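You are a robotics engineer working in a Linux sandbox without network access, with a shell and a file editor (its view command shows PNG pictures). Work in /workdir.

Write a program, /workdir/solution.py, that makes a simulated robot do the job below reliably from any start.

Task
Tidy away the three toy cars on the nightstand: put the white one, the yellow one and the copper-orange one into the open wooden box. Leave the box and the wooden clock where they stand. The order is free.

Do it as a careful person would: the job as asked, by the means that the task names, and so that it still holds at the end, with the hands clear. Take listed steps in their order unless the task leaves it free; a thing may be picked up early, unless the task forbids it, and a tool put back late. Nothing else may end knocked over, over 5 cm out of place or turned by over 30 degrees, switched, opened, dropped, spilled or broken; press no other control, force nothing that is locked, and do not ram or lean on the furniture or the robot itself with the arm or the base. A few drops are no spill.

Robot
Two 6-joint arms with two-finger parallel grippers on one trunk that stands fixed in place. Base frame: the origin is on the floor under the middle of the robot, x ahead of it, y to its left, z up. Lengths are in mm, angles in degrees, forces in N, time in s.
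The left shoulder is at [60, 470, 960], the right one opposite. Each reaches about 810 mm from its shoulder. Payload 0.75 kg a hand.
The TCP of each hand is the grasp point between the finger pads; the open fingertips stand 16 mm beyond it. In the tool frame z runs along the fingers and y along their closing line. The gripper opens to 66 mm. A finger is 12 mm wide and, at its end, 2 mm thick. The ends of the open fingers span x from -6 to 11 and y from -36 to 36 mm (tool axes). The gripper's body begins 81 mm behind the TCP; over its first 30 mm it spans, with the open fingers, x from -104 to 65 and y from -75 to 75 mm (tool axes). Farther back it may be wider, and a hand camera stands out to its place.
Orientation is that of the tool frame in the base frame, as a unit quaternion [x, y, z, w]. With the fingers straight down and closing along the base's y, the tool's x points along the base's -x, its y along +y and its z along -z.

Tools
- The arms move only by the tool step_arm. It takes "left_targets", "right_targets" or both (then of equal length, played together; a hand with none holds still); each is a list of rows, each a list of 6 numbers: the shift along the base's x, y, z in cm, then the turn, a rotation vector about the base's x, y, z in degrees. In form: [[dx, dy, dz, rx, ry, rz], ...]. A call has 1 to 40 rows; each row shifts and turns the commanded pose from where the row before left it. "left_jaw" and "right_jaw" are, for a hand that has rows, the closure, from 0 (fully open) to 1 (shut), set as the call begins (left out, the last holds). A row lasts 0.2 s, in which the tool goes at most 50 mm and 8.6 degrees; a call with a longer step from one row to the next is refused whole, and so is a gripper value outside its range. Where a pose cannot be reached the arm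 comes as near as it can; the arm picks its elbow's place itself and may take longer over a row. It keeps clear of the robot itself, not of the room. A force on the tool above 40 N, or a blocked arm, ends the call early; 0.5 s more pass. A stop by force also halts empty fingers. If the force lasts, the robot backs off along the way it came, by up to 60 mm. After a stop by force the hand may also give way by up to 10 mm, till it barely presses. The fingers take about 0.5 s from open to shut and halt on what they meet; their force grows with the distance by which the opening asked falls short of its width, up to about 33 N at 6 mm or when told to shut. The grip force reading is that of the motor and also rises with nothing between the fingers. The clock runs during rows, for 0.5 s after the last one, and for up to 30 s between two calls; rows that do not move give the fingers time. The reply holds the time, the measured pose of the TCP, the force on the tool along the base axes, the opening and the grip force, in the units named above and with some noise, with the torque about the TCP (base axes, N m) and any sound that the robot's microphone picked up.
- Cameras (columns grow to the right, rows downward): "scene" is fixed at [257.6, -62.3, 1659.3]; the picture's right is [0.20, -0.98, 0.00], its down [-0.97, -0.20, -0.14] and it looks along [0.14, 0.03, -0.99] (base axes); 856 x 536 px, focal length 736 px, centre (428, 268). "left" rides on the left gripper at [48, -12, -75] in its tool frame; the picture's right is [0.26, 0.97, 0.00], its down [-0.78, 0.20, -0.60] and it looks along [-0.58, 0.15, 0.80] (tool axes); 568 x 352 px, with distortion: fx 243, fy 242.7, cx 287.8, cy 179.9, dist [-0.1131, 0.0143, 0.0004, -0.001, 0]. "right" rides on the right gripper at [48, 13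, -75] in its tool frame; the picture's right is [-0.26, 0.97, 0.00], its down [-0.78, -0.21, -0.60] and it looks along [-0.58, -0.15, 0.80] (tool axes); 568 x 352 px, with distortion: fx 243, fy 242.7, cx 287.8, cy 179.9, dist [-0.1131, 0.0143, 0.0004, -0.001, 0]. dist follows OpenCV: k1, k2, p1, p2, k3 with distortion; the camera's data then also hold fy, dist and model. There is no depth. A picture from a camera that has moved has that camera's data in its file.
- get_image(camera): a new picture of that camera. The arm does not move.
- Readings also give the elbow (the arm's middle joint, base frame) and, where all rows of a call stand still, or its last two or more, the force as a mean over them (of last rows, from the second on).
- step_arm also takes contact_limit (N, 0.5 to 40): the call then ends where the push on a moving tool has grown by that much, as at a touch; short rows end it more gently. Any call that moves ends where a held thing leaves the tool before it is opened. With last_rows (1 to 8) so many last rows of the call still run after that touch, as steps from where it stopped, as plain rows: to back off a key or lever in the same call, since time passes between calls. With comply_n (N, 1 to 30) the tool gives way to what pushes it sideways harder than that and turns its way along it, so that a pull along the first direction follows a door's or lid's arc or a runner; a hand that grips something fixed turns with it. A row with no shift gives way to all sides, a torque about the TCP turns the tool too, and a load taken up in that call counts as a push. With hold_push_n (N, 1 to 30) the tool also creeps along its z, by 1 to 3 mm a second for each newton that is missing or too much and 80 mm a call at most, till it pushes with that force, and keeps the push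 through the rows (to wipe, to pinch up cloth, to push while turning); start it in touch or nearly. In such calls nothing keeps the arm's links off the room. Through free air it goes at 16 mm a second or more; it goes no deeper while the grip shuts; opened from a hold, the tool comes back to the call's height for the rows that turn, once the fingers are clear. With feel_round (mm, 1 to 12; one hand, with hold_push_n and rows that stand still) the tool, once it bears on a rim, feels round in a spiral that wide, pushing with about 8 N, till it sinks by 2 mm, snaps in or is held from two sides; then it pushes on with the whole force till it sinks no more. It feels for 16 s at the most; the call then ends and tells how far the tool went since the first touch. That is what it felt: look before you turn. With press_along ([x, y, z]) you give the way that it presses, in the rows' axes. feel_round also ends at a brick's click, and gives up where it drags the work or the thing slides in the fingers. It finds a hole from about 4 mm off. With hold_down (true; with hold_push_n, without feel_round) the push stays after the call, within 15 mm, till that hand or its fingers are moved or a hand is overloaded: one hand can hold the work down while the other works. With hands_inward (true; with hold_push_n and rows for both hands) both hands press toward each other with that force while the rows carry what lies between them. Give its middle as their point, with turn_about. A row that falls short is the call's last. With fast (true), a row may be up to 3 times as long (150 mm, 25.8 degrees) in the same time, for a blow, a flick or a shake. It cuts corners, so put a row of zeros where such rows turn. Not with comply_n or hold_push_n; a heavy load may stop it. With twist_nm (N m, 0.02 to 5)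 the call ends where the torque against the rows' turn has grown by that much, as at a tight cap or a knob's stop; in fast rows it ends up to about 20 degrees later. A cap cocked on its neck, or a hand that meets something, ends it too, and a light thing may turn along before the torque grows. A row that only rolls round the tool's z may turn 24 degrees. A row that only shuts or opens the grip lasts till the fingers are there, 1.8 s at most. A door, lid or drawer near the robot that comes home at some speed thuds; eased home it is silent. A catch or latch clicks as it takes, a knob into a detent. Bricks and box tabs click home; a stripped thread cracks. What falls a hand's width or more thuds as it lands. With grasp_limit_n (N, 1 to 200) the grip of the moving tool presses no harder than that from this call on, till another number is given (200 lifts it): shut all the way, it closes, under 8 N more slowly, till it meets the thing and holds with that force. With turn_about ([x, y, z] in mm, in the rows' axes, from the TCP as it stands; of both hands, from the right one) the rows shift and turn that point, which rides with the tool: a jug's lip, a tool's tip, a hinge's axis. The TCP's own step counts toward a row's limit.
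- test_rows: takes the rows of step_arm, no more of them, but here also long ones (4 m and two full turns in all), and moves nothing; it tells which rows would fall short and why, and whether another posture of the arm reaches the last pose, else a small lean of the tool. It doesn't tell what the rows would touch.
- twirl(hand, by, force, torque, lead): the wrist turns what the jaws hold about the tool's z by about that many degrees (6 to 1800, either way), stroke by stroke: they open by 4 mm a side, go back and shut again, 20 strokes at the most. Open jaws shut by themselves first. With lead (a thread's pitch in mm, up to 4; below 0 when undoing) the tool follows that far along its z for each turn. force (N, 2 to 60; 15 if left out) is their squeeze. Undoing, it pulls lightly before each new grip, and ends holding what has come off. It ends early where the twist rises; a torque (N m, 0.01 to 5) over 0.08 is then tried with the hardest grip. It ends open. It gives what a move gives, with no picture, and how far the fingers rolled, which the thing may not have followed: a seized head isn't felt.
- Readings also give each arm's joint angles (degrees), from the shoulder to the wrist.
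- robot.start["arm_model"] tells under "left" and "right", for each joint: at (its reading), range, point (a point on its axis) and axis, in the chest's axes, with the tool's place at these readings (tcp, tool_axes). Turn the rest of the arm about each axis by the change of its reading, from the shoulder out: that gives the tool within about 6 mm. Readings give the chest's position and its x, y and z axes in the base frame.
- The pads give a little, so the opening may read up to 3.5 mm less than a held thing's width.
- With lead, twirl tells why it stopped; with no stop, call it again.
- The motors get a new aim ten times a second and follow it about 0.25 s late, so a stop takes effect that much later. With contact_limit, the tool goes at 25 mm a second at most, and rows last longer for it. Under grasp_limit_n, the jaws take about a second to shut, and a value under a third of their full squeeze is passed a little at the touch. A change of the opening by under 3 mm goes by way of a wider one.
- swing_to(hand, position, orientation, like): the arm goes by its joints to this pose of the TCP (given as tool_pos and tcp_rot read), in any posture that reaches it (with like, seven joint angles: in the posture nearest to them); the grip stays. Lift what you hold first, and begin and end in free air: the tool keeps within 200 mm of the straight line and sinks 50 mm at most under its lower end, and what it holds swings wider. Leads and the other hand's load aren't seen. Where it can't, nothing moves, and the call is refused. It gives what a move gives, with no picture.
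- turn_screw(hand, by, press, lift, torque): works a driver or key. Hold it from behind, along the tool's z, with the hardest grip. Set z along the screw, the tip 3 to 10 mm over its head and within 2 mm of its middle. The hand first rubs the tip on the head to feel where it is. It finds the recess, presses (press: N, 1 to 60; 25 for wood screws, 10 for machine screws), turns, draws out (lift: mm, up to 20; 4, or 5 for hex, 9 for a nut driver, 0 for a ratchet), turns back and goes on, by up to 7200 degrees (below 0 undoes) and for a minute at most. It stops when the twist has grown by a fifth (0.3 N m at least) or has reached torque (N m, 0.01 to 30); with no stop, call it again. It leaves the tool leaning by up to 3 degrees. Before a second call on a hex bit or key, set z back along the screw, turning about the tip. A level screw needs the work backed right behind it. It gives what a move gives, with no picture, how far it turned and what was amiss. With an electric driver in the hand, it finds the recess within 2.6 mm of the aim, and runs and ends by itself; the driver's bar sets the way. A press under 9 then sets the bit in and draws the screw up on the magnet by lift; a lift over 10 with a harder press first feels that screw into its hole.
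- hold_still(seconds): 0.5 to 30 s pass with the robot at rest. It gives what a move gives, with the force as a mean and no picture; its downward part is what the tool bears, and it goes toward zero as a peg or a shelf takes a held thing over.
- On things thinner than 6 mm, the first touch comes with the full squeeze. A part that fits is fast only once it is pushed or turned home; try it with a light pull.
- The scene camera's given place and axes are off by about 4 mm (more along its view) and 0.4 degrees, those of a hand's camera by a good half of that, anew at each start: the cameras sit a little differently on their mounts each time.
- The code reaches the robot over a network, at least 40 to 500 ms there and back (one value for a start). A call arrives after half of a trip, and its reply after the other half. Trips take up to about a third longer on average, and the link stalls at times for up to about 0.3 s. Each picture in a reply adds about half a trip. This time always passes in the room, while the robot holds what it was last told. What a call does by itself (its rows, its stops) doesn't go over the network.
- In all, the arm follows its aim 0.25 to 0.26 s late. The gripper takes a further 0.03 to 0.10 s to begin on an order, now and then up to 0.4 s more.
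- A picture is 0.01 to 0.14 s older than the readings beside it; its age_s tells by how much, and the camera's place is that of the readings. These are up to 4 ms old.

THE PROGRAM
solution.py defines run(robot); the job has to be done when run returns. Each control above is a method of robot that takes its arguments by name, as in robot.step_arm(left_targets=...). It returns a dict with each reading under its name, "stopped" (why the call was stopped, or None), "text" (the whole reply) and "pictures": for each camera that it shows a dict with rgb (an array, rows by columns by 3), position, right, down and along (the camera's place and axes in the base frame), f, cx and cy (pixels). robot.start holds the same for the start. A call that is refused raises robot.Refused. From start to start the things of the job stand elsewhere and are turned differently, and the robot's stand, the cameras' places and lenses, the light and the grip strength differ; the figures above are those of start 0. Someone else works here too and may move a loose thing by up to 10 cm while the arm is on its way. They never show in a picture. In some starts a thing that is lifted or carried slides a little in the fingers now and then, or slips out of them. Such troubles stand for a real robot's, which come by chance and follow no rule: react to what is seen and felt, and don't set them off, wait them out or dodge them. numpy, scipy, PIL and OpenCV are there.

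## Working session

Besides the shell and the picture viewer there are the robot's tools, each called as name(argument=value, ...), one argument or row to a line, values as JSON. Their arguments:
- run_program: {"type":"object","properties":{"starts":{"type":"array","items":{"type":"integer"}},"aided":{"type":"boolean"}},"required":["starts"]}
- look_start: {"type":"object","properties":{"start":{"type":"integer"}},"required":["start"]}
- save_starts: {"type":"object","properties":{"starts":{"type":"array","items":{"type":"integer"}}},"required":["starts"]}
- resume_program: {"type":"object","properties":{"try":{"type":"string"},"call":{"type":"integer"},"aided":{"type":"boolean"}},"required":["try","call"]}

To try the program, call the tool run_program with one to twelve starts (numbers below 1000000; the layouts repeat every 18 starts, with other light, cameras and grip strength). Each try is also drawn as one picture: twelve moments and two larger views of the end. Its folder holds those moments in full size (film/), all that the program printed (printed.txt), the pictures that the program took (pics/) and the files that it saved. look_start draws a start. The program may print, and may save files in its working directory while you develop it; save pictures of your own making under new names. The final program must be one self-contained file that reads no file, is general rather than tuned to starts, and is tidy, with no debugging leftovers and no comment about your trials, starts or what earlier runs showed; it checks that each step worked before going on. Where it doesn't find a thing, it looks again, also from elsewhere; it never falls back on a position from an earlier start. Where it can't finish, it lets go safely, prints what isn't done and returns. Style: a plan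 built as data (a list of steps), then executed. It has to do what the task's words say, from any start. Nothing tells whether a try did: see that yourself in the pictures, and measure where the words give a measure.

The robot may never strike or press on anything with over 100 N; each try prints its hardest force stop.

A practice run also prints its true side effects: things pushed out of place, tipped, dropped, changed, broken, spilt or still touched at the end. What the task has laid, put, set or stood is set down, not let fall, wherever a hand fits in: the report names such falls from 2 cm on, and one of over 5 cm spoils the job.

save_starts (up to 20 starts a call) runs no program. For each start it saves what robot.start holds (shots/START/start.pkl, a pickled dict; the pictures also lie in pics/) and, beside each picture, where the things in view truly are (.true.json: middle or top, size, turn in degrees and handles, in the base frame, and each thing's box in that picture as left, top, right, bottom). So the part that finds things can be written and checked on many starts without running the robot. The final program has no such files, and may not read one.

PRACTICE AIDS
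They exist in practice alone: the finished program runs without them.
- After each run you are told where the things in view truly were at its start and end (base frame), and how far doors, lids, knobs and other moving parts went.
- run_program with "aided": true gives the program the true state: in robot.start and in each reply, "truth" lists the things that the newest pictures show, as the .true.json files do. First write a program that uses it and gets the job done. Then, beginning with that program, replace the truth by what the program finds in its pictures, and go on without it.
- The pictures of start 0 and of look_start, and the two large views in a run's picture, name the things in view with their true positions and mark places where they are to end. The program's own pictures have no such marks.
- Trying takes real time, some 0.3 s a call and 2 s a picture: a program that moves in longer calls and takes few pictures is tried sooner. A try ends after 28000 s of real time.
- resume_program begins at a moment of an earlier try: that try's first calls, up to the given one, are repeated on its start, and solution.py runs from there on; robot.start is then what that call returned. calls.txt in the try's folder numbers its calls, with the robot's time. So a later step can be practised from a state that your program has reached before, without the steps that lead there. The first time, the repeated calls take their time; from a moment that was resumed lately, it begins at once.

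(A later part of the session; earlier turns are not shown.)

View /workdir/dev/z.png

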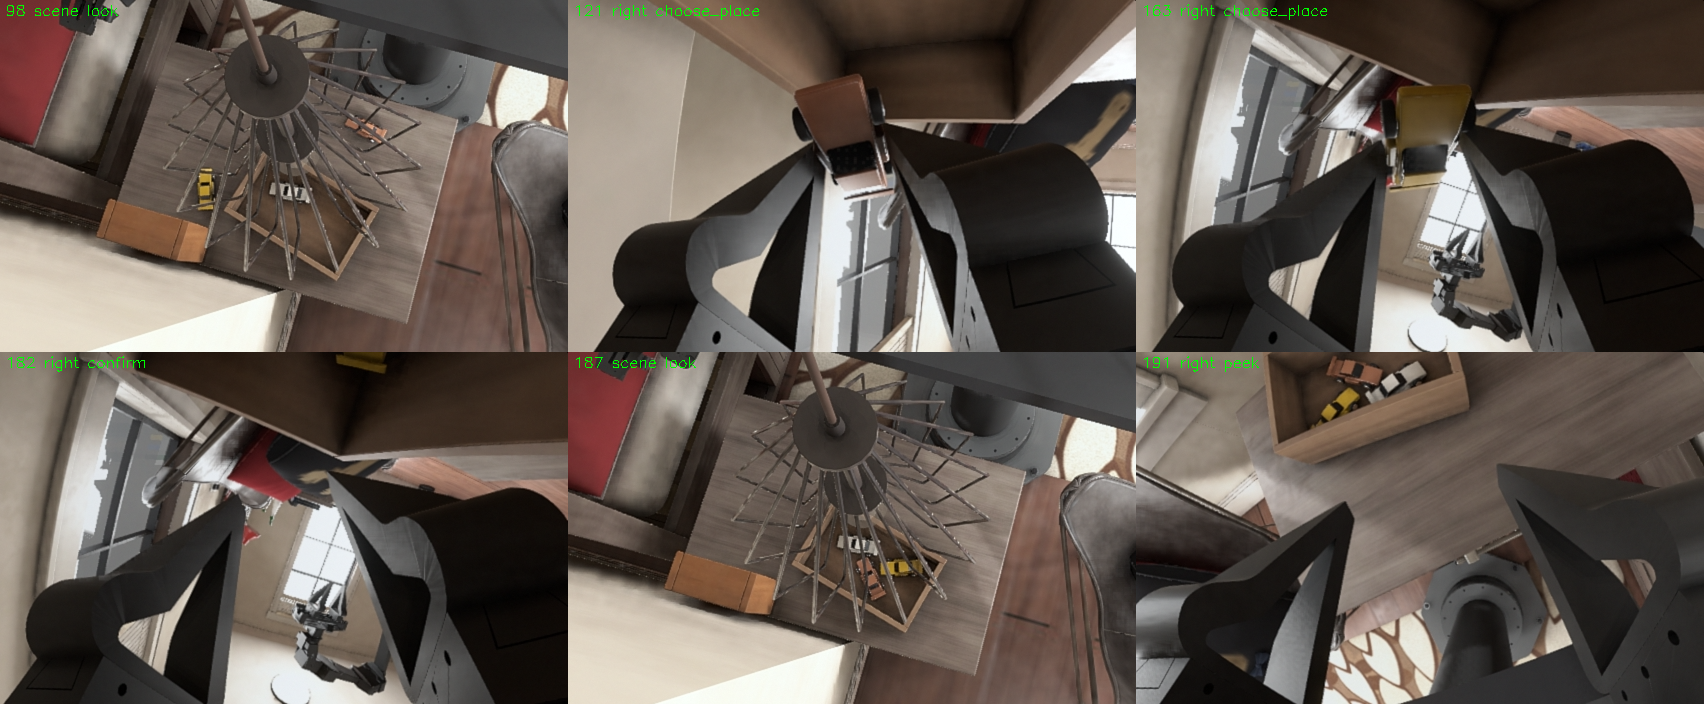

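```bash
cd /workdir && wc -l parts/*.py && cat parts/p1.py parts/p2.py parts/p3.py
```

```text
  156 parts/p1.py
  112 parts/p2.py
  140 parts/p3.py
  328 parts/p4.py
  302 parts/p5.py
  550 parts/p6.py
 1588 total
"""Put the three toy cars on the nightstand into the wooden box.

The program looks, builds a plan for one car as a list of steps, executes it, and looks again.
Lengths are in mm, angles in degrees, poses are 4 x 4 matrices in the robot's base frame.
"""
from dataclasses import dataclass, field, replace
from functools import partial
from itertools import product

import cv2
import numpy as np
from scipy.interpolate import BSpline
from scipy.optimize import least_squares, minimize
from scipy.spatial import ConvexHull
from scipy.spatial.transform import Rotation
from scipy.special import expit

# ---------------------------------------------------------------- shapes of the things

TOP = 691.0                                  # height of the nightstand's top
STAND = np.array([190.0, 277.0])             # half its depth and width; its x points at the wall
LAMP_OVER_STAND = np.array([10.0, 49.0])     # where the pendant hangs, in the nightstand's axes
LAMP_LOOPS = 18
LAMP_WIRE = np.array([[35, 1448], [155, 1150], [96, 1009], [86, 1021], [35, 1213]], float)  # radius, z
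BOX = np.array([70.0, 112.0])                # half its width and length
BOX_WALL, BOX_FLOOR, BOX_HEIGHT = 8.0, 8.0, 66.0
CLOCK = np.array([30.0, 65.0, 100.0])        # half its depth, width and height
CAR = np.array([36.0, 14.0, 10.0])           # half its length, width and height

# Colours as (brightness, red over green, green over blue) in logarithms, less the nightstand's.
PAINTS = {"white": (0.8, -0.10, -0.07), "yellow": (0.4, 0.06, 0.82), "copper": (0.33, 0.21, 0.12)}
DARK = (-0.8, -0.07, -0.06)
BOX_WOOD = (-0.45, 0.12, 0.13)


# ---------------------------------------------------------------- geometry

UP = np.array([0.0, 0.0, 1.0])


def turn(axis, degrees):
    """Poses that turn about the x (0), y (1) or z (2) axis."""
    angle = np.radians(np.asarray(degrees, float))
    i, j = (axis + 1) % 3, (axis + 2) % 3
    pose = np.tile(np.eye(4), angle.shape + (1, 1))
    pose[..., i, i] = pose[..., j, j] = np.cos(angle)
    pose[..., j, i] = np.sin(angle)
    pose[..., i, j] = -pose[..., j, i]
    return pose


def shift(x=0.0, y=0.0, z=0.0):
    offset = np.stack(np.broadcast_arrays(x, y, z), -1)
    pose = np.tile(np.eye(4), offset.shape[:-1] + (1, 1))
    pose[..., :3, 3] = offset
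    return pose


def standing(x, y, z, yaw):
    return shift(x, y, z) @ turn(2, yaw)


def inverse(pose):
    return np.linalg.inv(pose)


def place(pose, points):
    """Points (k x 3) given in the axes of one or many poses, in the outer axes."""
    return points @ np.swapaxes(pose[..., :3, :3], -1, -2) + pose[..., None, :3, 3]


def local(pose, points):
    return ((points - pose[:3, 3]).reshape(-1, 3) @ pose[:3, :3]).reshape(np.shape(points))


def yaw_of(pose):
    return np.degrees(np.arctan2(pose[..., 1, 0], pose[..., 0, 0]))


def facing(pose, other):
    """The pose, turned half round if its x points away from the other's."""
    return pose @ turn(2, 180 * (pose[:3, 0] @ other[:3, 0] < 0))


def wrap(degrees, period=360.0):
    return (degrees + period / 2) % period - period / 2


def length(vectors):
    return np.sqrt(np.einsum("...i,...i->...", vectors, vectors))


def unit(vectors):
    return vectors / np.maximum(length(vectors), 1e-9)[..., None]


def apart(a, b):
    return length(a[..., :3, 3] - b[..., :3, 3])


def combinations(*axes):
    """Every combination of the axes' values, one column for each axis."""
    return np.stack(np.meshgrid(*axes, indexing="ij"), -1).reshape(-1, len(axes)).astype(float)


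def block_distance(points, half):
    """Signed distance from a rectangle or block that lies about the origin."""
    out = np.array([np.abs(points[..., axis]) - size for axis, size in enumerate(half)])
    return np.sqrt((np.maximum(out, 0) ** 2).sum(0)) + np.minimum(out.max(0), 0)


def maximise(score, spread, count, pull):
    """Random search that narrows round by round; score rates many parameter rows at once.

    A row that is one spread away from zero has to score higher by pull.
    """
    random = np.random.default_rng(0)
    best = np.zeros(len(spread))
    middle, cover = best, np.eye(len(spread))
    for _ in range(6):
        tries = np.vstack([best, random.multivariate_normal(middle, cover, count)])
        scores = score(tries * spread) - pull * length(tries) ** 2
        elite = tries[np.argsort(-scores)[:count // 8]]
        best, middle = elite[0], elite.mean(0)
        cover = 0.25 * cover + 0.75 * np.cov(elite.T)
    return best * spread, scores.max()


def solid(corners):
    """A convex solid as the planes of its faces."""
    return np.unique(ConvexHull(np.array(corners, float)).equations.round(6), axis=0)


def block(xs, ys, zs):
    return solid(list(product(xs, ys, zs)))


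def centred_block(half):
    return block(*[(-size, size) for size in half])


def cast(solids, origin, rays):
    """For each ray: how far it goes to the first solid, which that is (-1 for none), the normal there."""
    reach = np.full(len(rays), np.inf)
    which = np.full(len(rays), -1)
    normal = np.zeros((len(rays), 3))
    for index, planes in enumerate(solids):
        slope = rays @ planes[:, :3].T
        meet = -(planes[:, :3] @ origin + planes[:, 3]) / np.where(np.abs(slope) < 1e-9, 1e-9, slope)
        entries = np.where(slope < -1e-9, meet, -np.inf)
        enter = entries.max(1)
        hit = (enter > 0) & (enter < np.where(slope < -1e-9, np.inf, meet).min(1)) & (enter < reach)
        reach[hit], which[hit], normal[hit] = enter[hit], index, planes[entries[hit].argmax(1), :3]
    return reach, which, normal


# ---------------------------------------------------------------- the arms

UPPER_ARM = np.array([59.55, 300.0])
FOREARM, HAND = 300.0, 199.7
FINGER_TIP, OPEN = 16.0, 66.0
FINGERS_DOWN = turn(1, 180)
DESK = (shift(-60, 0, 800), np.array([250.0, 570.0, 36.0]))    # the slab that carries both arms

# Joints: waist, shoulder, elbow, forearm roll, wrist bend, wrist roll. The ranges keep a reserve,
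# and keep the wrist bent so that each pose of the tool has one posture.
JOINT_LOW = np.array([-120.0, -60.0, 14.0, -130.0, 14.0, -168.0])
JOINT_HIGH = np.array([120.0, 67.5, 150.0, 130.0, 102.0, 168.0])

# Degrees by which each joint trails its command: by friction, and for each unit of load by more
# friction and by sag. The loads follow from how far out the elbow, the wrist and the hand are.
FRICTION = np.array([0.15, 0.42, 0.30, 0.15, 0.18, 0.2])
LOAD_FRICTION = np.array([0, 0.22, 0, 0, 0, 0])
LOAD_SAG = np.array([0, 0.41, 0.17, 0, 0.27, 0])
LOAD_LEVERS = np.array([[0, 0.5, -1, 0, 0, 0], [0, 0.25, 0.5, 0, -1, 0], [0, 0.25, 0.5, 0, 1, 0]]) / 100


def finger_section(z):
    """Half width (tool x) and thickness (tool y) of a finger at this z of the tool."""
    back = FINGER_TIP - z
    return np.minimum(6 + 0.3 * back, 29), np.minimum(2 + 0.37 * back, 27)


def hand_balls(gap):
    """Balls (x, y, z, radius) in the tool's axes that fill the gripper; the fingers come first."""
    balls = []
    for side, z in product((-1, 1), (13, 4, -8, -22, -40, -60)):
        width, thick = finger_section(z)
        radius = max(thick / 2, 2.5)
        balls += [(edge * (width - radius), side * (gap + thick) / 2, z, radius) for edge in (-1, 1)]
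    balls += [(edge * x, y, -95, 18) for edge in (-1, 1) for x, y in ((9, -58), (17, -21), (17, 21), (9, 58))]
    balls += [(53, 13, -81, 12), (53, -13, -81, 12), (-81, 0, -104, 31), (-46, 0, -110, 18)]
    balls += [(0, 0, -128, 29), (0, 0, -165, 29)]
    return np.array(balls, float)


FINGER_BALLS = 24
FOREARM_BALLS = np.array([(0, 7, 0, 25), (0, -7, 0, 25), (-35, 13, 0, 26), (-35, -13, 0, 26), (-75, 20, 0, 26),
                          (-75, -20, 0, 26), (-125, 0, 0, 29), (-170, 0, 0, 27), (-215, 0, 0, 28),
                          (-260, 0, 0, 36), (-300, 0, 0, 48)], float)


class Arm:
    """The kinematics of one arm. Joint angles count as the right arm's do, also for the left one."""

    def __init__(self, name, start):
        self.name = name
        self.mount = np.add(start["arm_model"][name]["point"][1], start["chest position"])
        self.drift = np.zeros(3)             # where the scene camera takes the robot's origin to be

    @property
    def shoulder(self):
        return self.mount + self.drift

    def links(self, joints):
        """The poses of the forearm's end and of the tool."""
        waist, lift, elbow, roll, bend, spin = np.moveaxis(joints, -1, 0)
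        upper = standing(*self.shoulder, waist) @ turn(1, lift) @ shift(UPPER_ARM[0], 0, UPPER_ARM[1])
        forearm = upper @ turn(1, elbow - 90) @ turn(0, roll) @ shift(FOREARM)
        return forearm, forearm @ turn(1, bend) @ turn(0, spin) @ (shift(HAND) @ turn(1, 90))

    def tool(self, joints):
        return self.links(joints)[1]

    def joints(self, tool):
        """The joint angles for poses of the tool; a pose beyond reach gets a stretched elbow."""
        along = tool[..., :3, 2]
        x, y, z = np.moveaxis(tool[..., :3, 3] - HAND * along - self.shoulder, -1, 0)
        out, upper = np.hypot(x, y), np.hypot(*UPPER_ARM)
        span = np.hypot(out, z)
        opening = np.arccos(np.clip((upper ** 2 + span ** 2 - FOREARM ** 2) / (2 * upper * span), -1, 1))
        rise = np.arctan2(z, out) + opening
        waist = np.degrees(np.arctan2(y, x))
        lift = np.degrees(np.arctan2(UPPER_ARM[1], UPPER_ARM[0]) - rise)
        droop = np.degrees(np.arctan2(upper * np.sin(rise) - z, out - upper * np.cos(rise)))
        wrist = np.swapaxes(turn(2, waist) @ turn(1, droop), -1, -2) @ tool @ turn(1, -90)
        roll = np.degrees(np.arctan2(wrist[..., 1, 0], -wrist[..., 2, 0]))
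        bend = np.degrees(np.arccos(np.clip(wrist[..., 0, 0], -1, 1)))
        spin = np.degrees(np.arctan2(wrist[..., 0, 1], wrist[..., 0, 2]))
        return np.stack([waist, lift, droop + 90 - lift, roll, bend, spin], -1)

    def command(self, joints, drag):
        """The poses to ask for, so that the soft joints come to these angles; drag is the way each last moved."""
        forearm, tool = self.links(joints)
        masses = np.stack([forearm @ shift(-FOREARM), forearm, tool @ shift(0, 0, -110)], -3)[..., :3, 3]
        loads = ((masses - self.shoulder) @ turn(2, joints[..., 0])[..., :3, :1])[..., 0] @ LOAD_LEVERS
        return self.tool(joints + (FRICTION + LOAD_FRICTION * loads) * drag - LOAD_SAG * loads)

    def balls(self, joints, gap):
        """Middles and radii of the balls that fill the hand and the forearm."""
        forearm, tool = self.links(joints)
        hand = hand_balls(gap)
        middles = np.concatenate([place(tool, hand[:, :3]), place(forearm, FOREARM_BALLS[:, :3])], -2)
        return middles, np.concatenate([hand[:, 3], FOREARM_BALLS[:, 3]])

    def bulk(self, joints):
        """A few large balls that hold the hand and the forearm, for the other arm to keep clear of."""
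        forearm, tool = self.links(joints)
        middles = np.vstack([place(tool, np.array([(0, 0, -30), (-15, 0, -105)])),
                             place(forearm, combinations((-30, -150, -270), [0], [0]))])
        return middles, np.array([60.0, 98.0, 60.0, 60.0, 65.0])


def joint_room(joints):
    """How far the joints are inside their ranges."""
    return np.minimum(joints - JOINT_LOW, JOINT_HIGH - joints).min(-1)


# ---------------------------------------------------------------- pictures

CHANNEL_WEIGHT = np.array([1.0, 4.0, 2.5], np.float32)


def blurred(image, sigma):
    return cv2.GaussianBlur(image, (0, 0), sigma)


class View:
    """One picture with its camera, and a mask of the pixels that nothing near the lens covers."""

    def __init__(self, picture):
        self.pose = np.eye(4)
        self.pose[:3] = np.column_stack([picture[key] for key in ("right", "down", "along", "position")])
        self.focal = np.array([picture["f"], picture.get("fy", picture["f"])])
        self.centre = np.array([picture["cx"], picture["cy"]])
        self.dist = np.array(picture.get("dist", np.zeros(5)), float)
        red, green, blue = np.moveaxis(np.log(picture["rgb"].astype(np.float32) + 8), -1, 0)
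        self.colour = np.dstack([(red + green + blue) / 3, red - green, green - blue])
        self.clear = np.ones(red.shape, np.float32)
        self.wood = None
        self.edge_maps, self.moment_maps = {}, {}

    @property
    def eye(self):
        return self.pose[:3, 3]

    def pixels(self, points):
        seen = local(self.pose, points).astype(np.float32)
        depth = np.maximum(seen[..., 2], 1)
        x, y = np.clip(seen[..., 0] / depth, -3, 3), np.clip(seen[..., 1] / depth, -3, 3)
        if self.dist.any():
            k1, k2, p1, p2, k3 = self.dist.tolist()
            r2 = x * x + y * y
            gain = 1 + r2 * (k1 + r2 * (k2 + r2 * k3))
            x, y = (x * gain + 2 * p1 * x * y + p2 * (r2 + 2 * x * x),
                    y * gain + 2 * p2 * x * y + p1 * (r2 + 2 * y * y))
        return (np.stack([x, y], -1) * self.focal + self.centre).astype(np.float32)

    def scale(self, point):
        """Pixels for one mm at this point."""
        return self.focal[0] / max(local(self.pose, point)[2], 20)

    def sees(self, points):
        return (self.read(self.clear, self.pixels(points)) > 0.99) & (local(self.pose, points)[..., 2] > 20)

    @staticmethod
    def read(image, pixels):
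        """The image at these pixels; zero outside it."""
        flat = pixels.reshape(-1, 2)
        padded = np.zeros(((len(flat) // 1024 + 1) * 1024, 2), np.float32)
        padded[:len(flat)] = flat
        values = cv2.remap(image, padded.reshape(-1, 1024, 2), None, cv2.INTER_LINEAR)
        return values.reshape(len(padded), -1)[:len(flat)].reshape(pixels.shape[:-1] + image.shape[2:])

    def cover(self, points):
        """Mask what the convex hull of these points hides."""
        cv2.fillConvexPoly(self.clear, cv2.convexHull(self.pixels(points).round().astype(np.int32)), 0)
        self.edge_maps, self.moment_maps = {}, {}

    def cover_line(self, ends, width):
        a, b = (self.pixels(ends) * 16).round().astype(int).tolist()
        cv2.line(self.clear, a, b, 0, max(round(width * self.scale(ends[0])), 1), shift=4)
        self.edge_maps, self.moment_maps = {}, {}

    def cover_balls(self, middles, radii):
        corners = unit(combinations([-1, 0, 1], [-1, 0, 1], [-1, 0, 1]))
        for middle, radius in zip(middles, radii):
            if local(self.pose, middle)[2] > radius:
                self.cover(middle + radius * corners)

    def moments(self, blur):
        """For each pixel its blurred colour, the square of that, and 1; zeros where it is masked."""
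        blur = round(max(blur, 0.4) * 3) / 3
        if blur not in self.moment_maps:
            clear = self.clear[..., None]
            colour = blurred((self.colour - self.wood) * CHANNEL_WEIGHT * clear, blur)
            colour /= blurred(self.clear, blur)[..., None] + 1e-3
            self.moment_maps[blur] = np.dstack([colour, length(colour) ** 2, clear]) * clear
        return self.moment_maps[blur]

    def edges(self, blur):
        """The direction of the edges about each pixel, as a vector at twice their angle."""
        if not self.edge_maps:
            smooth = blurred(self.colour, 0.9) * CHANNEL_WEIGHT
            across, down = (cv2.Sobel(smooth, cv2.CV_32F, *order, scale=1 / 8) for order in ((1, 0), (0, 1)))
            power = (across ** 2 + down ** 2).sum(-1)
            doubled = np.dstack([(down ** 2 - across ** 2).sum(-1), -2 * (across * down).sum(-1)])
            weight = self.clear / (np.sqrt(power) + 1e-6) / (np.sqrt(power) + 0.05)
            self.edge_maps[0] = doubled * weight[..., None]
        if blur not in self.edge_maps:
            self.edge_maps[blur] = blurred(self.edge_maps[0], blur) - blurred(self.edge_maps[0], 3 * blur + 5)
        return self.edge_maps[blur]

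    def edge_fit(self, poses, strokes, blur):
        """For each pose, how well the short strokes (k x 2 x 3) of a model lie on edges of the picture."""
        edges, scores = self.edges(round(max(blur, 0.6), 1)), []
        for some in np.array_split(poses, 1 + len(poses) * len(strokes) // 100000):
            ends = self.pixels(place(some, strokes.reshape(-1, 3))).reshape(len(some), -1, 2, 2)
            found = self.read(edges, (ends[:, :, 0] + ends[:, :, 1]) / 2)
            u, v = np.moveaxis(ends[:, :, 1] - ends[:, :, 0], -1, 0)
            agree = (found[..., 0] * (u * u - v * v) + found[..., 1] * 2 * u * v) / (u * u + v * v + 1e-9)
            scores.append(agree.mean(1))
        return np.concatenate(scores)


def strokes_along(corners, spacing, closed=True):
    """Cut a line through these corners into strokes."""
    corners = np.array(corners, float)
    strokes = []
    for a, b in list(zip(corners, np.roll(corners, -1, 0)))[:None if closed else -1]:
        marks = np.linspace(a, b, max(round(length(b - a) / spacing), 1) + 1)
        strokes.append(np.stack([marks[:-1], marks[1:]], 1))
    return np.concatenate(strokes)


def rectangle(half, z):
    return np.array([(sx * half[0], sy * half[1], z) for sx, sy in ((1, 1), (-1, 1), (-1, -1), (1, -1))], float)


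def block_strokes(half, low, high, spacing):
    rings = rectangle(half, low), rectangle(half, high)
    return np.concatenate([strokes_along(ring, spacing) for ring in rings]
                          + [strokes_along(pair, spacing, False) for pair in zip(*rings)])


def in_sight(view, pose, strokes, solids):
    """The strokes that the thing's own solids do not hide."""
    eye = local(pose, view.eye)
    rays = strokes.mean(1) - eye
    return strokes[cast(solids, eye, unit(rays))[0] > length(rays) - 2]


def lamp_strokes(spacing):
    wire = np.column_stack([LAMP_WIRE[:, 0], np.zeros(len(LAMP_WIRE)), LAMP_WIRE[:, 1]])
    loop = strokes_along(wire, spacing, False).reshape(-1, 3)
    return place(turn(2, np.arange(LAMP_LOOPS) * 360 / LAMP_LOOPS), loop).reshape(-1, 2, 3)
```

```bash
cd /workdir && cat parts/p4.py
```

```text
# ---------------------------------------------------------------- finding the things

def car_solids():
    """The painted and the dark parts of a car, about its middle, nose along x."""
    side = [(-36, -4.5), (36, -4.5), (36, 0.5), (12, 3), (-36, 3)]
    painted = [solid([(x, y, z) for x, z in side for y in (-10.5, 10.5)]),
               block((-11.5, 11.5), (-14, 14), (-4.5, 0.5)),
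               block((-12.5, 4.5), (-9, 9), (9, 10)),
               block((-36, -30), (-13, 13), (5.5, 7))]
    tyre = [(6 * np.cos(a), 6 * np.sin(a) - 4) for a in np.arange(8) * np.pi / 4]
    dark = [solid(list(product((-18.5, 12.5), (-8, 8), [3])) + list(product((-12.5, 4.5), (-8.5, 8.5), [9.2])))]
    dark += [solid([(axle + x, y, z) for x, z in tyre for y in ys]) for axle in (-21, 21) for ys in ((11, 14), (-14, -11))]
    return painted, dark


CAR_PAINTED, CAR_DARK = car_solids()
BOX_INSIDE = BOX - BOX_WALL
BOX_SOLIDS = ([block((side * BOX_INSIDE[0], side * BOX[0]), (-BOX[1], BOX[1]), (0, BOX_HEIGHT)) for side in (-1, 1)]
              + [block((-BOX[0], BOX[0]), (side * BOX_INSIDE[1], side * BOX[1]), (0, BOX_HEIGHT)) for side in (-1, 1)]
              + [block((-BOX[0], BOX[0]), (-BOX[1], BOX[1]), (0, BOX_FLOOR))])
BOX_STROKES = np.concatenate([block_strokes(BOX, 0, BOX_HEIGHT, 7), block_strokes(BOX_INSIDE, BOX_FLOOR, BOX_HEIGHT, 7)])
BOX_RIMS = [np.concatenate([strokes_along(np.roll(rectangle(half, BOX_HEIGHT), side, 0)[:2], 7, False)
                            for half in (BOX, BOX_INSIDE)]) for side in range(4)]


@dataclass
class World:
    """Where the things are. A thing that has not been found is None; such a car is left out."""
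    lamp: np.ndarray
    stand: np.ndarray
    box: np.ndarray = None
    clock: np.ndarray = None
    cars: dict = field(default_factory=dict)
    rolls: dict = field(default_factory=dict)       # how far each car has rolled over from its pose

    def in_box(self, points):
        if self.box is None:
            return np.zeros(points.shape[:-1], bool)
        return block_distance(local(self.box, points)[..., :2], BOX_INSIDE) < 0

    def ground(self, points):
        """The height of what a car at these points would stand on."""
        return TOP + BOX_FLOOR * self.in_box(points)

    def parked(self, points, yaw):
        """The poses of a car that stands at these points."""
        return standing(points[..., 0], points[..., 1], self.ground(points) + CAR[2], yaw)

    def move_box(self, pose):
        """Note a new pose of the box; the cars in it go along."""
        if self.box is not None:
            pose = facing(pose, self.box)
            self.cars |= {name: pose @ inverse(self.box) @ self.cars[name] for name in self.boxed_cars()}
        self.box = pose

    def boxed_cars(self):
        return [name for name, pose in self.cars.items() if self.in_box(pose[:3, 3])]

    def on_stand(self, step, rim):
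        """A grid of points on the nightstand, which reaches beyond its edges by rim."""
        flat = combinations(*[np.arange(-half - rim, half + rim, step) for half in STAND], [0])
        return place(self.stand, flat)

    def shows(self, eye, points):
        """Which of these points neither the box nor the clock hides from this eye."""
        shown = np.ones(len(points), bool)
        for pose, solids in ((self.box, BOX_SOLIDS[:4]), (self.clock, [centred_block(CLOCK + 8)])):
            if pose is not None:
                rays = local(pose, points) - local(pose, eye)
                shown &= cast(solids, local(pose, eye), unit(rays))[0] > length(rays) - 6
        return shown


def best_of(poses, scores, count, spacing):
    """The best poses, no two of them within spacing of each other."""
    scores, chosen = scores.copy(), []
    while len(chosen) < count and scores.max() > -np.inf:
        chosen.append(poses[scores.argmax()])
        scores[apart(poses, chosen[-1]) < spacing] = -np.inf
    return chosen


def surest(fits):
    """Of several fits, each of which ends in its score, the best."""
    return max(fits, key=lambda fit: fit[-1])


def nudged(pose, x, y, z, yaw, pitch=0.0, roll=0.0):
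    return pose @ shift(x, y, z) @ turn(2, yaw) @ turn(1, pitch) @ turn(0, roll)


def settle(view, pose, strokes, spread, blurs, count=96, pull=0.0):
    """Fit a thing's strokes to the edges near this pose; blurs are in mm."""
    for blur in blurs:
        pixels = blur * view.scale(pose[:3, 3])
        row, score = maximise(lambda rows: view.edge_fit(nudged(pose, *rows.T), strokes, pixels), spread, count, pull)
        pose, spread = nudged(pose, *row), np.multiply(spread, 0.4)
    return pose, score


def find_room(view):
    """The pendant by its wires and the nightstand below it by its outline."""
    x, y, phase = combinations(np.arange(250, 760, 9), np.arange(-450, 450, 9), np.arange(0, 360 / LAMP_LOOPS, 2.5)).T
    poses = standing(x, y, 0, phase)
    lower = lamp_strokes(110)
    lower = lower[(lower[:, :, 1:].min(1)[:, 1] < 1300) & (length(lower[:, 1] - lower[:, 0]) > 30)]
    outline = strokes_along(rectangle(STAND, 0), 12)
    found = []
    for lamp in best_of(poses, view.edge_fit(poses, lower, 4.0), 4, 25):
        lamp, lamp_score = settle(view, lamp, lamp_strokes(25), [5, 5, 0.1, 1.5], (3.5, 2.5))
        yaw, dx, dy = combinations(np.arange(-45, 45, 1.5), np.arange(-16, 17, 4), np.arange(-16, 17, 4)).T
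        yaw += np.degrees(np.arctan2(lamp[1, 3], lamp[0, 3]))
        stands = standing(lamp[0, 3] + dx, lamp[1, 3] + dy, TOP, yaw) @ shift(*-LAMP_OVER_STAND)
        stand = stands[view.edge_fit(stands, outline[::2], 2.5).argmax()]
        stand, stand_score = settle(view, stand, outline, [2, 2, 0.1, 0.6], (2.0,))
        found.append((World(lamp, stand), lamp_score + 0.5 * stand_score))
    return surest(found)


def cover_lamp(view, lamp):
    for ends in place(lamp, lamp_strokes(80).reshape(-1, 3)).reshape(-1, 2, 3):
        if local(view.pose, ends)[:, 2].min() > 30:
            view.cover_line(ends, 5)
    ring = place(turn(2, np.arange(0, 360, 20)), np.array([[37.0, 0, 0]]))[:, 0]
    for low, high in ((1170, 1245), (1435, 1460)):
        hub = place(lamp, np.vstack([ring + [0, 0, low], ring + [0, 0, high]]))
        if local(view.pose, hub)[:, 2].min() > 30:
            view.cover(hub)


def cover_fingers(view, tool, gap):
    for side, heights in product((-1, 1), ((FINGER_TIP + 2, -40), (-40, -54, -66))):
        corners = [(edge * (width + 1.5), side * (gap / 2 + y), z) for z in heights
                   for width, thick in [finger_section(z)] for edge in (-1, 1) for y in (-2, thick + 3)]
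        view.cover(place(tool, np.array(corners)))


def wood_colour(view, world, known=None):
    """The colour of the nightstand's top in this picture, or the known one if too little of it shows."""
    points = world.on_stand(8, -15)
    if world.box is not None:
        eye = local(world.box, view.eye)
        points = points[cast(BOX_SOLIDS, eye, unit(local(world.box, points) - eye))[1] < 0]
    pixels = view.pixels(points[view.sees(points)])
    if len(pixels) > 150:
        return np.median(view.read(view.colour, pixels), 0)
    return np.median(view.colour, (0, 1)) if known is None else known


def likeness(view, colour, tolerance):
    """For each pixel, from 0 to 1, how near its hue is to this colour's."""
    offset = (blurred(view.colour, 1.0)[..., 1:] - view.wood[1:] - colour) / tolerance
    return np.exp(-0.5 * (offset ** 2).sum(-1)).astype(np.float32)


def filling(view, image, poses, inside, outside):
    """For each pose, how much more the image holds at the inside points than at the outside ones."""
    image = np.dstack([image * view.clear, view.clear])

    def share(points):
        sums = view.read(image, view.pixels(place(poses, points))).sum(1)
        return sums[:, 0] / (sums[:, 1] + 0.15 * len(points))

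    return share(inside) - share(outside)


def find_box(view, world):
    """The box anywhere on the nightstand, by its rim and its brown inside; with a score."""
    x, y, _ = world.on_stand(10, -45).T
    poses = standing(x[:, None], y[:, None], TOP, np.arange(0, 180, 6)).reshape(-1, 4, 4)
    brown = likeness(view, (0.10, 0.12), (0.05, 0.06))
    inside = combinations(np.linspace(-55, 55, 4), np.linspace(-97, 97, 6), [BOX_HEIGHT])
    outside = strokes_along(rectangle(BOX + 25, BOX_HEIGHT / 2), 40)[:, 0]
    fill = filling(view, brown, poses, inside[::2], outside[::2])
    poses, fill = poses[fill > 0.4 * fill.max()], fill[fill > 0.4 * fill.max()]
    if not len(poses):
        return None, 0.0
    rim = strokes_along(rectangle(BOX - BOX_WALL / 2, BOX_HEIGHT), 16)
    found = []
    for pose in best_of(poses, view.edge_fit(poses, rim, 6 * view.scale(world.stand[:3, 3])) + 0.2 * fill, 4, 14):
        pose, score = settle(view, pose, in_sight(view, pose, BOX_STROKES, BOX_SOLIDS), [5, 5, 0.1, 3], (3.0, 1.5))
        found.append((pose, score + 0.2 * filling(view, brown, pose[None], inside, outside)[0]))
    return surest(found)


def shown_strokes(view, box, strokes):
    strokes = in_sight(view, box, strokes, BOX_SOLIDS)
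    return strokes[view.sees(place(box, strokes.mean(1)))]


def settle_box(view, pose, loose):
    """Fit the box near this pose from close by; if loose, it may also be raised and tilted."""
    strokes = shown_strokes(view, pose, BOX_STROKES)
    middle = strokes.mean((0, 1))
    start, spread = pose @ shift(*middle), [4, 4, 3.5, 2, 2, 2] if loose else [3, 3, 0, 1]
    fits = [settle(view, start @ shift(x, y), strokes - middle, spread, (2.2, 1.0), pull=0.001)
            for x, y in combinations(*[(-BOX_WALL, 0, BOX_WALL)] * 2)]
    return surest([(fit, score - (apart(fit, start) / 80) ** 2) for fit, score in fits])[0] @ shift(*-middle)


def rim_score(view, pose):
    """How well the worst of the box's rims that are in view lies on edges."""
    rims = [shown_strokes(view, pose, rim) for rim in BOX_RIMS]
    return min((view.edge_fit(pose[None], rim, 2.0)[0] for rim in rims if len(rim) > 12), default=0.0)


def find_clock(view, world):
    """The clock anywhere on the nightstand, by its orange case and its edges; with a score."""
    x, y, _ = world.on_stand(7, -15).T
    poses = standing(x[:, None], y[:, None], TOP + CLOCK[2], yaw_of(world.stand) + np.arange(-30, 31, 15))
    poses = poses.reshape(-1, 4, 4)
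    orange = likeness(view, (0.22, 0.25), (0.06, 0.09))
    inside = combinations(np.linspace(-24, 24, 4), np.linspace(-58, 58, 7), [CLOCK[2]])
    outside = strokes_along(rectangle(CLOCK[:2] + 14, CLOCK[2]), 20)[:, 0]
    fill = filling(view, orange, poses, inside, outside)
    case = [centred_block(CLOCK)]
    strokes = block_strokes(CLOCK[:2], -CLOCK[2], CLOCK[2], 8)
    found = []
    for pose in best_of(poses, fill, 5, 18):
        pose, score = settle(view, pose, in_sight(view, pose, strokes, case), [9, 9, 0.1, 5], (5.0, 2.0))
        found.append((pose, score + 0.4 * filling(view, orange, pose[None], inside, outside)[0]))
    return surest(found)


# ---------------------------------------------------------------- finding the cars

SURE_CAR = 0.45                              # the least score of a car that is found
CAR_SURROUND = centred_block(CAR + (7, 6, 3))
# For each ground and paint, the colours of the four parts of a car's image: ground, top, flank, dark.
LIVERIES = CHANNEL_WEIGHT * np.array([[(ground, paint, np.add(paint, (-0.22, 0, 0)), DARK) for paint in PAINTS.values()]
                                      for ground in ((0, 0, 0), BOX_WOOD)], np.float32)


def level_grid(pose, half, step):
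    """A grid of points in the xy plane of a pose, with a point at its origin."""
    xs, ys = (step * np.arange(-(size // step), size // step + 1) for size in half)
    return place(pose, combinations(xs, ys, [0])).reshape(len(xs), len(ys), 3)


def car_image(eye, pose, roll, grid):
    """Look at a car through a grid: the point met, in the pose's axes, and a flag for each of the four parts."""
    body = shift(0, 0, (CAR[1] - CAR[2]) * bool(roll % 180)) @ turn(0, roll)
    eye = local(pose @ body, eye)
    rays = unit(local(pose @ body, grid.reshape(-1, 3)) - eye)
    reach, met, normal = cast(CAR_PAINTED + CAR_DARK, eye, rays)
    part = np.select([met >= len(CAR_PAINTED), met < 0, normal @ body[2, :3] > 0.5], [3, 0, 1], 2)
    parts = (part[:, None] == np.arange(4)) & (cast([CAR_SURROUND], eye, rays)[1] == 0)[:, None]
    passing = np.clip(-(rays[:, 1:] @ eye[1:]) / (rays[:, 1:] ** 2).sum(1), length(eye) - 30, length(eye) + 30)
    return place(body, eye + rays * np.where(met < 0, passing, reach)[:, None]), parts.astype(np.float32)


def car_scores(sums, parts, boxed):
    """How well each paint correlates with each of many patches of a picture, from the sums of its moments
    over the four parts. A patch counts for less where it is faint or partly hidden.
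    """
    shown = np.maximum(sums[..., 4].sum(1), 1e-3)[:, None, None]
    shares, colours = sums[..., 4] / shown[:, 0], sums[..., :3] / shown
    mean = colours.sum(1)
    common = np.tensordot(colours - shares[..., None] * mean[:, None], LIVERIES, ((1, 2), (2, 3)))
    own = np.tensordot(shares, length(LIVERIES) ** 2, (1, 2)) - length(np.tensordot(shares, LIVERIES, (1, 2))) ** 2
    seen = sums[..., 3].sum(1)[:, None, None] / shown - length(mean)[:, None, None] ** 2
    own = np.maximum(own, 0.05)
    scores = common / np.sqrt(own * np.maximum(seen, 0.75 * own)) * np.minimum(shown / (0.8 * parts.sum()), 1) ** 0.45
    return scores[np.arange(len(sums)), np.asarray(boxed, int)]


def settle_car(view, world, name, pose, roll, spread, blurs, ground=1.0):
    """Fit a car near this pose; returns its pose and a score, which is zero if another paint fits better.

    The ground around the car counts with the given weight.
    """
    def scores(rows):
        seen = view.read(moments, view.pixels(place(nudged(pose, *rows.T), points)))
        return car_scores(unhidden.T @ seen, parts, world.in_box(pose[:3, 3]))

    paint = list(PAINTS).index(name)
    for blur in blurs:
        points, parts = car_image(view.eye, pose, roll, level_grid(pose, (56, 44), 0.8 + 0.8 * blur))
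        points, parts = points[parts.any(1)], parts[parts.any(1)] * np.float32((ground, 1, 1, 1))
        unhidden = parts * world.shows(view.eye, place(pose, points))[:, None]
        moments = view.moments(0.7 * blur * view.scale(pose[:3, 3]))
        row, score = maximise(lambda rows: scores(rows)[:, paint], spread, count=64, pull=0.003)
        score *= scores(row[None]).argmax() == paint
        pose, spread = nudged(pose, *row), np.multiply(spread, 0.5)
    return pose, score


def find_cars(view, world, names, area, half, roll=0):
    """Search a rectangle of the nightstand for these cars, rolled over so far; returns a pose and a score for each."""
    step = 3.3
    grid = level_grid(area, np.add(half, 25), step)
    grid[..., 2] = world.ground(grid) + CAR[2]
    points, pixels = grid.reshape(-1, 3), view.pixels(grid)
    shown = (world.shows(view.eye, points) & (unit(view.eye - points)[:, 2] > 0.4)).reshape(grid.shape[:2])
    seen = view.sees(grid) & shown
    middle = grid[seen].mean(0) if seen.any() else area[:3, 3]
    plan = view.read(view.moments(1.3 * view.scale(middle)), pixels) * shown[..., None]
    possible = ((block_distance(local(area, points), half) <= 0) & (block_distance(local(world.stand, points), STAND) < 0)
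                & (blurred(seen.astype(np.float32), 3).ravel() > 0.3))
    if not possible.any():
        return {name: (None, 0.0) for name in names}
    points, frame = points[possible], standing(*middle, yaw_of(area))
    boxed, window, yaws, scores = world.in_box(points), level_grid(frame, (47, 47), step), np.arange(0, 360, 20), []
    for yaw in yaws:
        parts = car_image(view.eye, frame @ turn(2, yaw), roll, window)[1]
        sums = [cv2.filter2D(plan, -1, part.reshape(window.shape[:2]), borderType=cv2.BORDER_CONSTANT) for part in parts.T]
        scores.append(car_scores(np.stack(sums, 2).reshape(-1, 4, 5)[possible], parts, boxed))
    found = {}
    for name in names:
        fits = np.array(scores)[..., list(PAINTS).index(name)]
        poses = standing(*points.T, yaw_of(area) + yaws[fits.argmax(0)])
        likely = fits.max(0) >= fits.max() - 0.15
        rough = [settle_car(view, world, name, pose @ turn(2, nose), roll, [4, 3, 0, 7], [2.5])
                 for pose in best_of(poses[likely], fits.max(0)[likely], 3, 25) for nose in (0, 180)]
        found[name] = settle_car(view, world, name, surest(rough)[0], roll, [1.5, 1.5, 0, 3], [1.0])
    return found


def seek_cars(view, world, names, area, half, upright=()):
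    """The pose, roll and score of each of these cars that the picture shows. One that is not found on its
    wheels is sought on its sides and roof, unless it is known to be upright.
    """
    fits = {name: [] for name in names}
    for roll in (0, 90, 180, 270):
        sought = [name for name in names if not roll or (name not in upright and fits[name][0][-1] < SURE_CAR)]
        for name, (pose, score) in find_cars(view, world, sought, area, half, roll).items() if sought else ():
            fits[name].append((pose, roll, score - 0.06 * bool(roll)))
    return {name: surest(some) for name, some in fits.items() if surest(some)[-1] > SURE_CAR}
```

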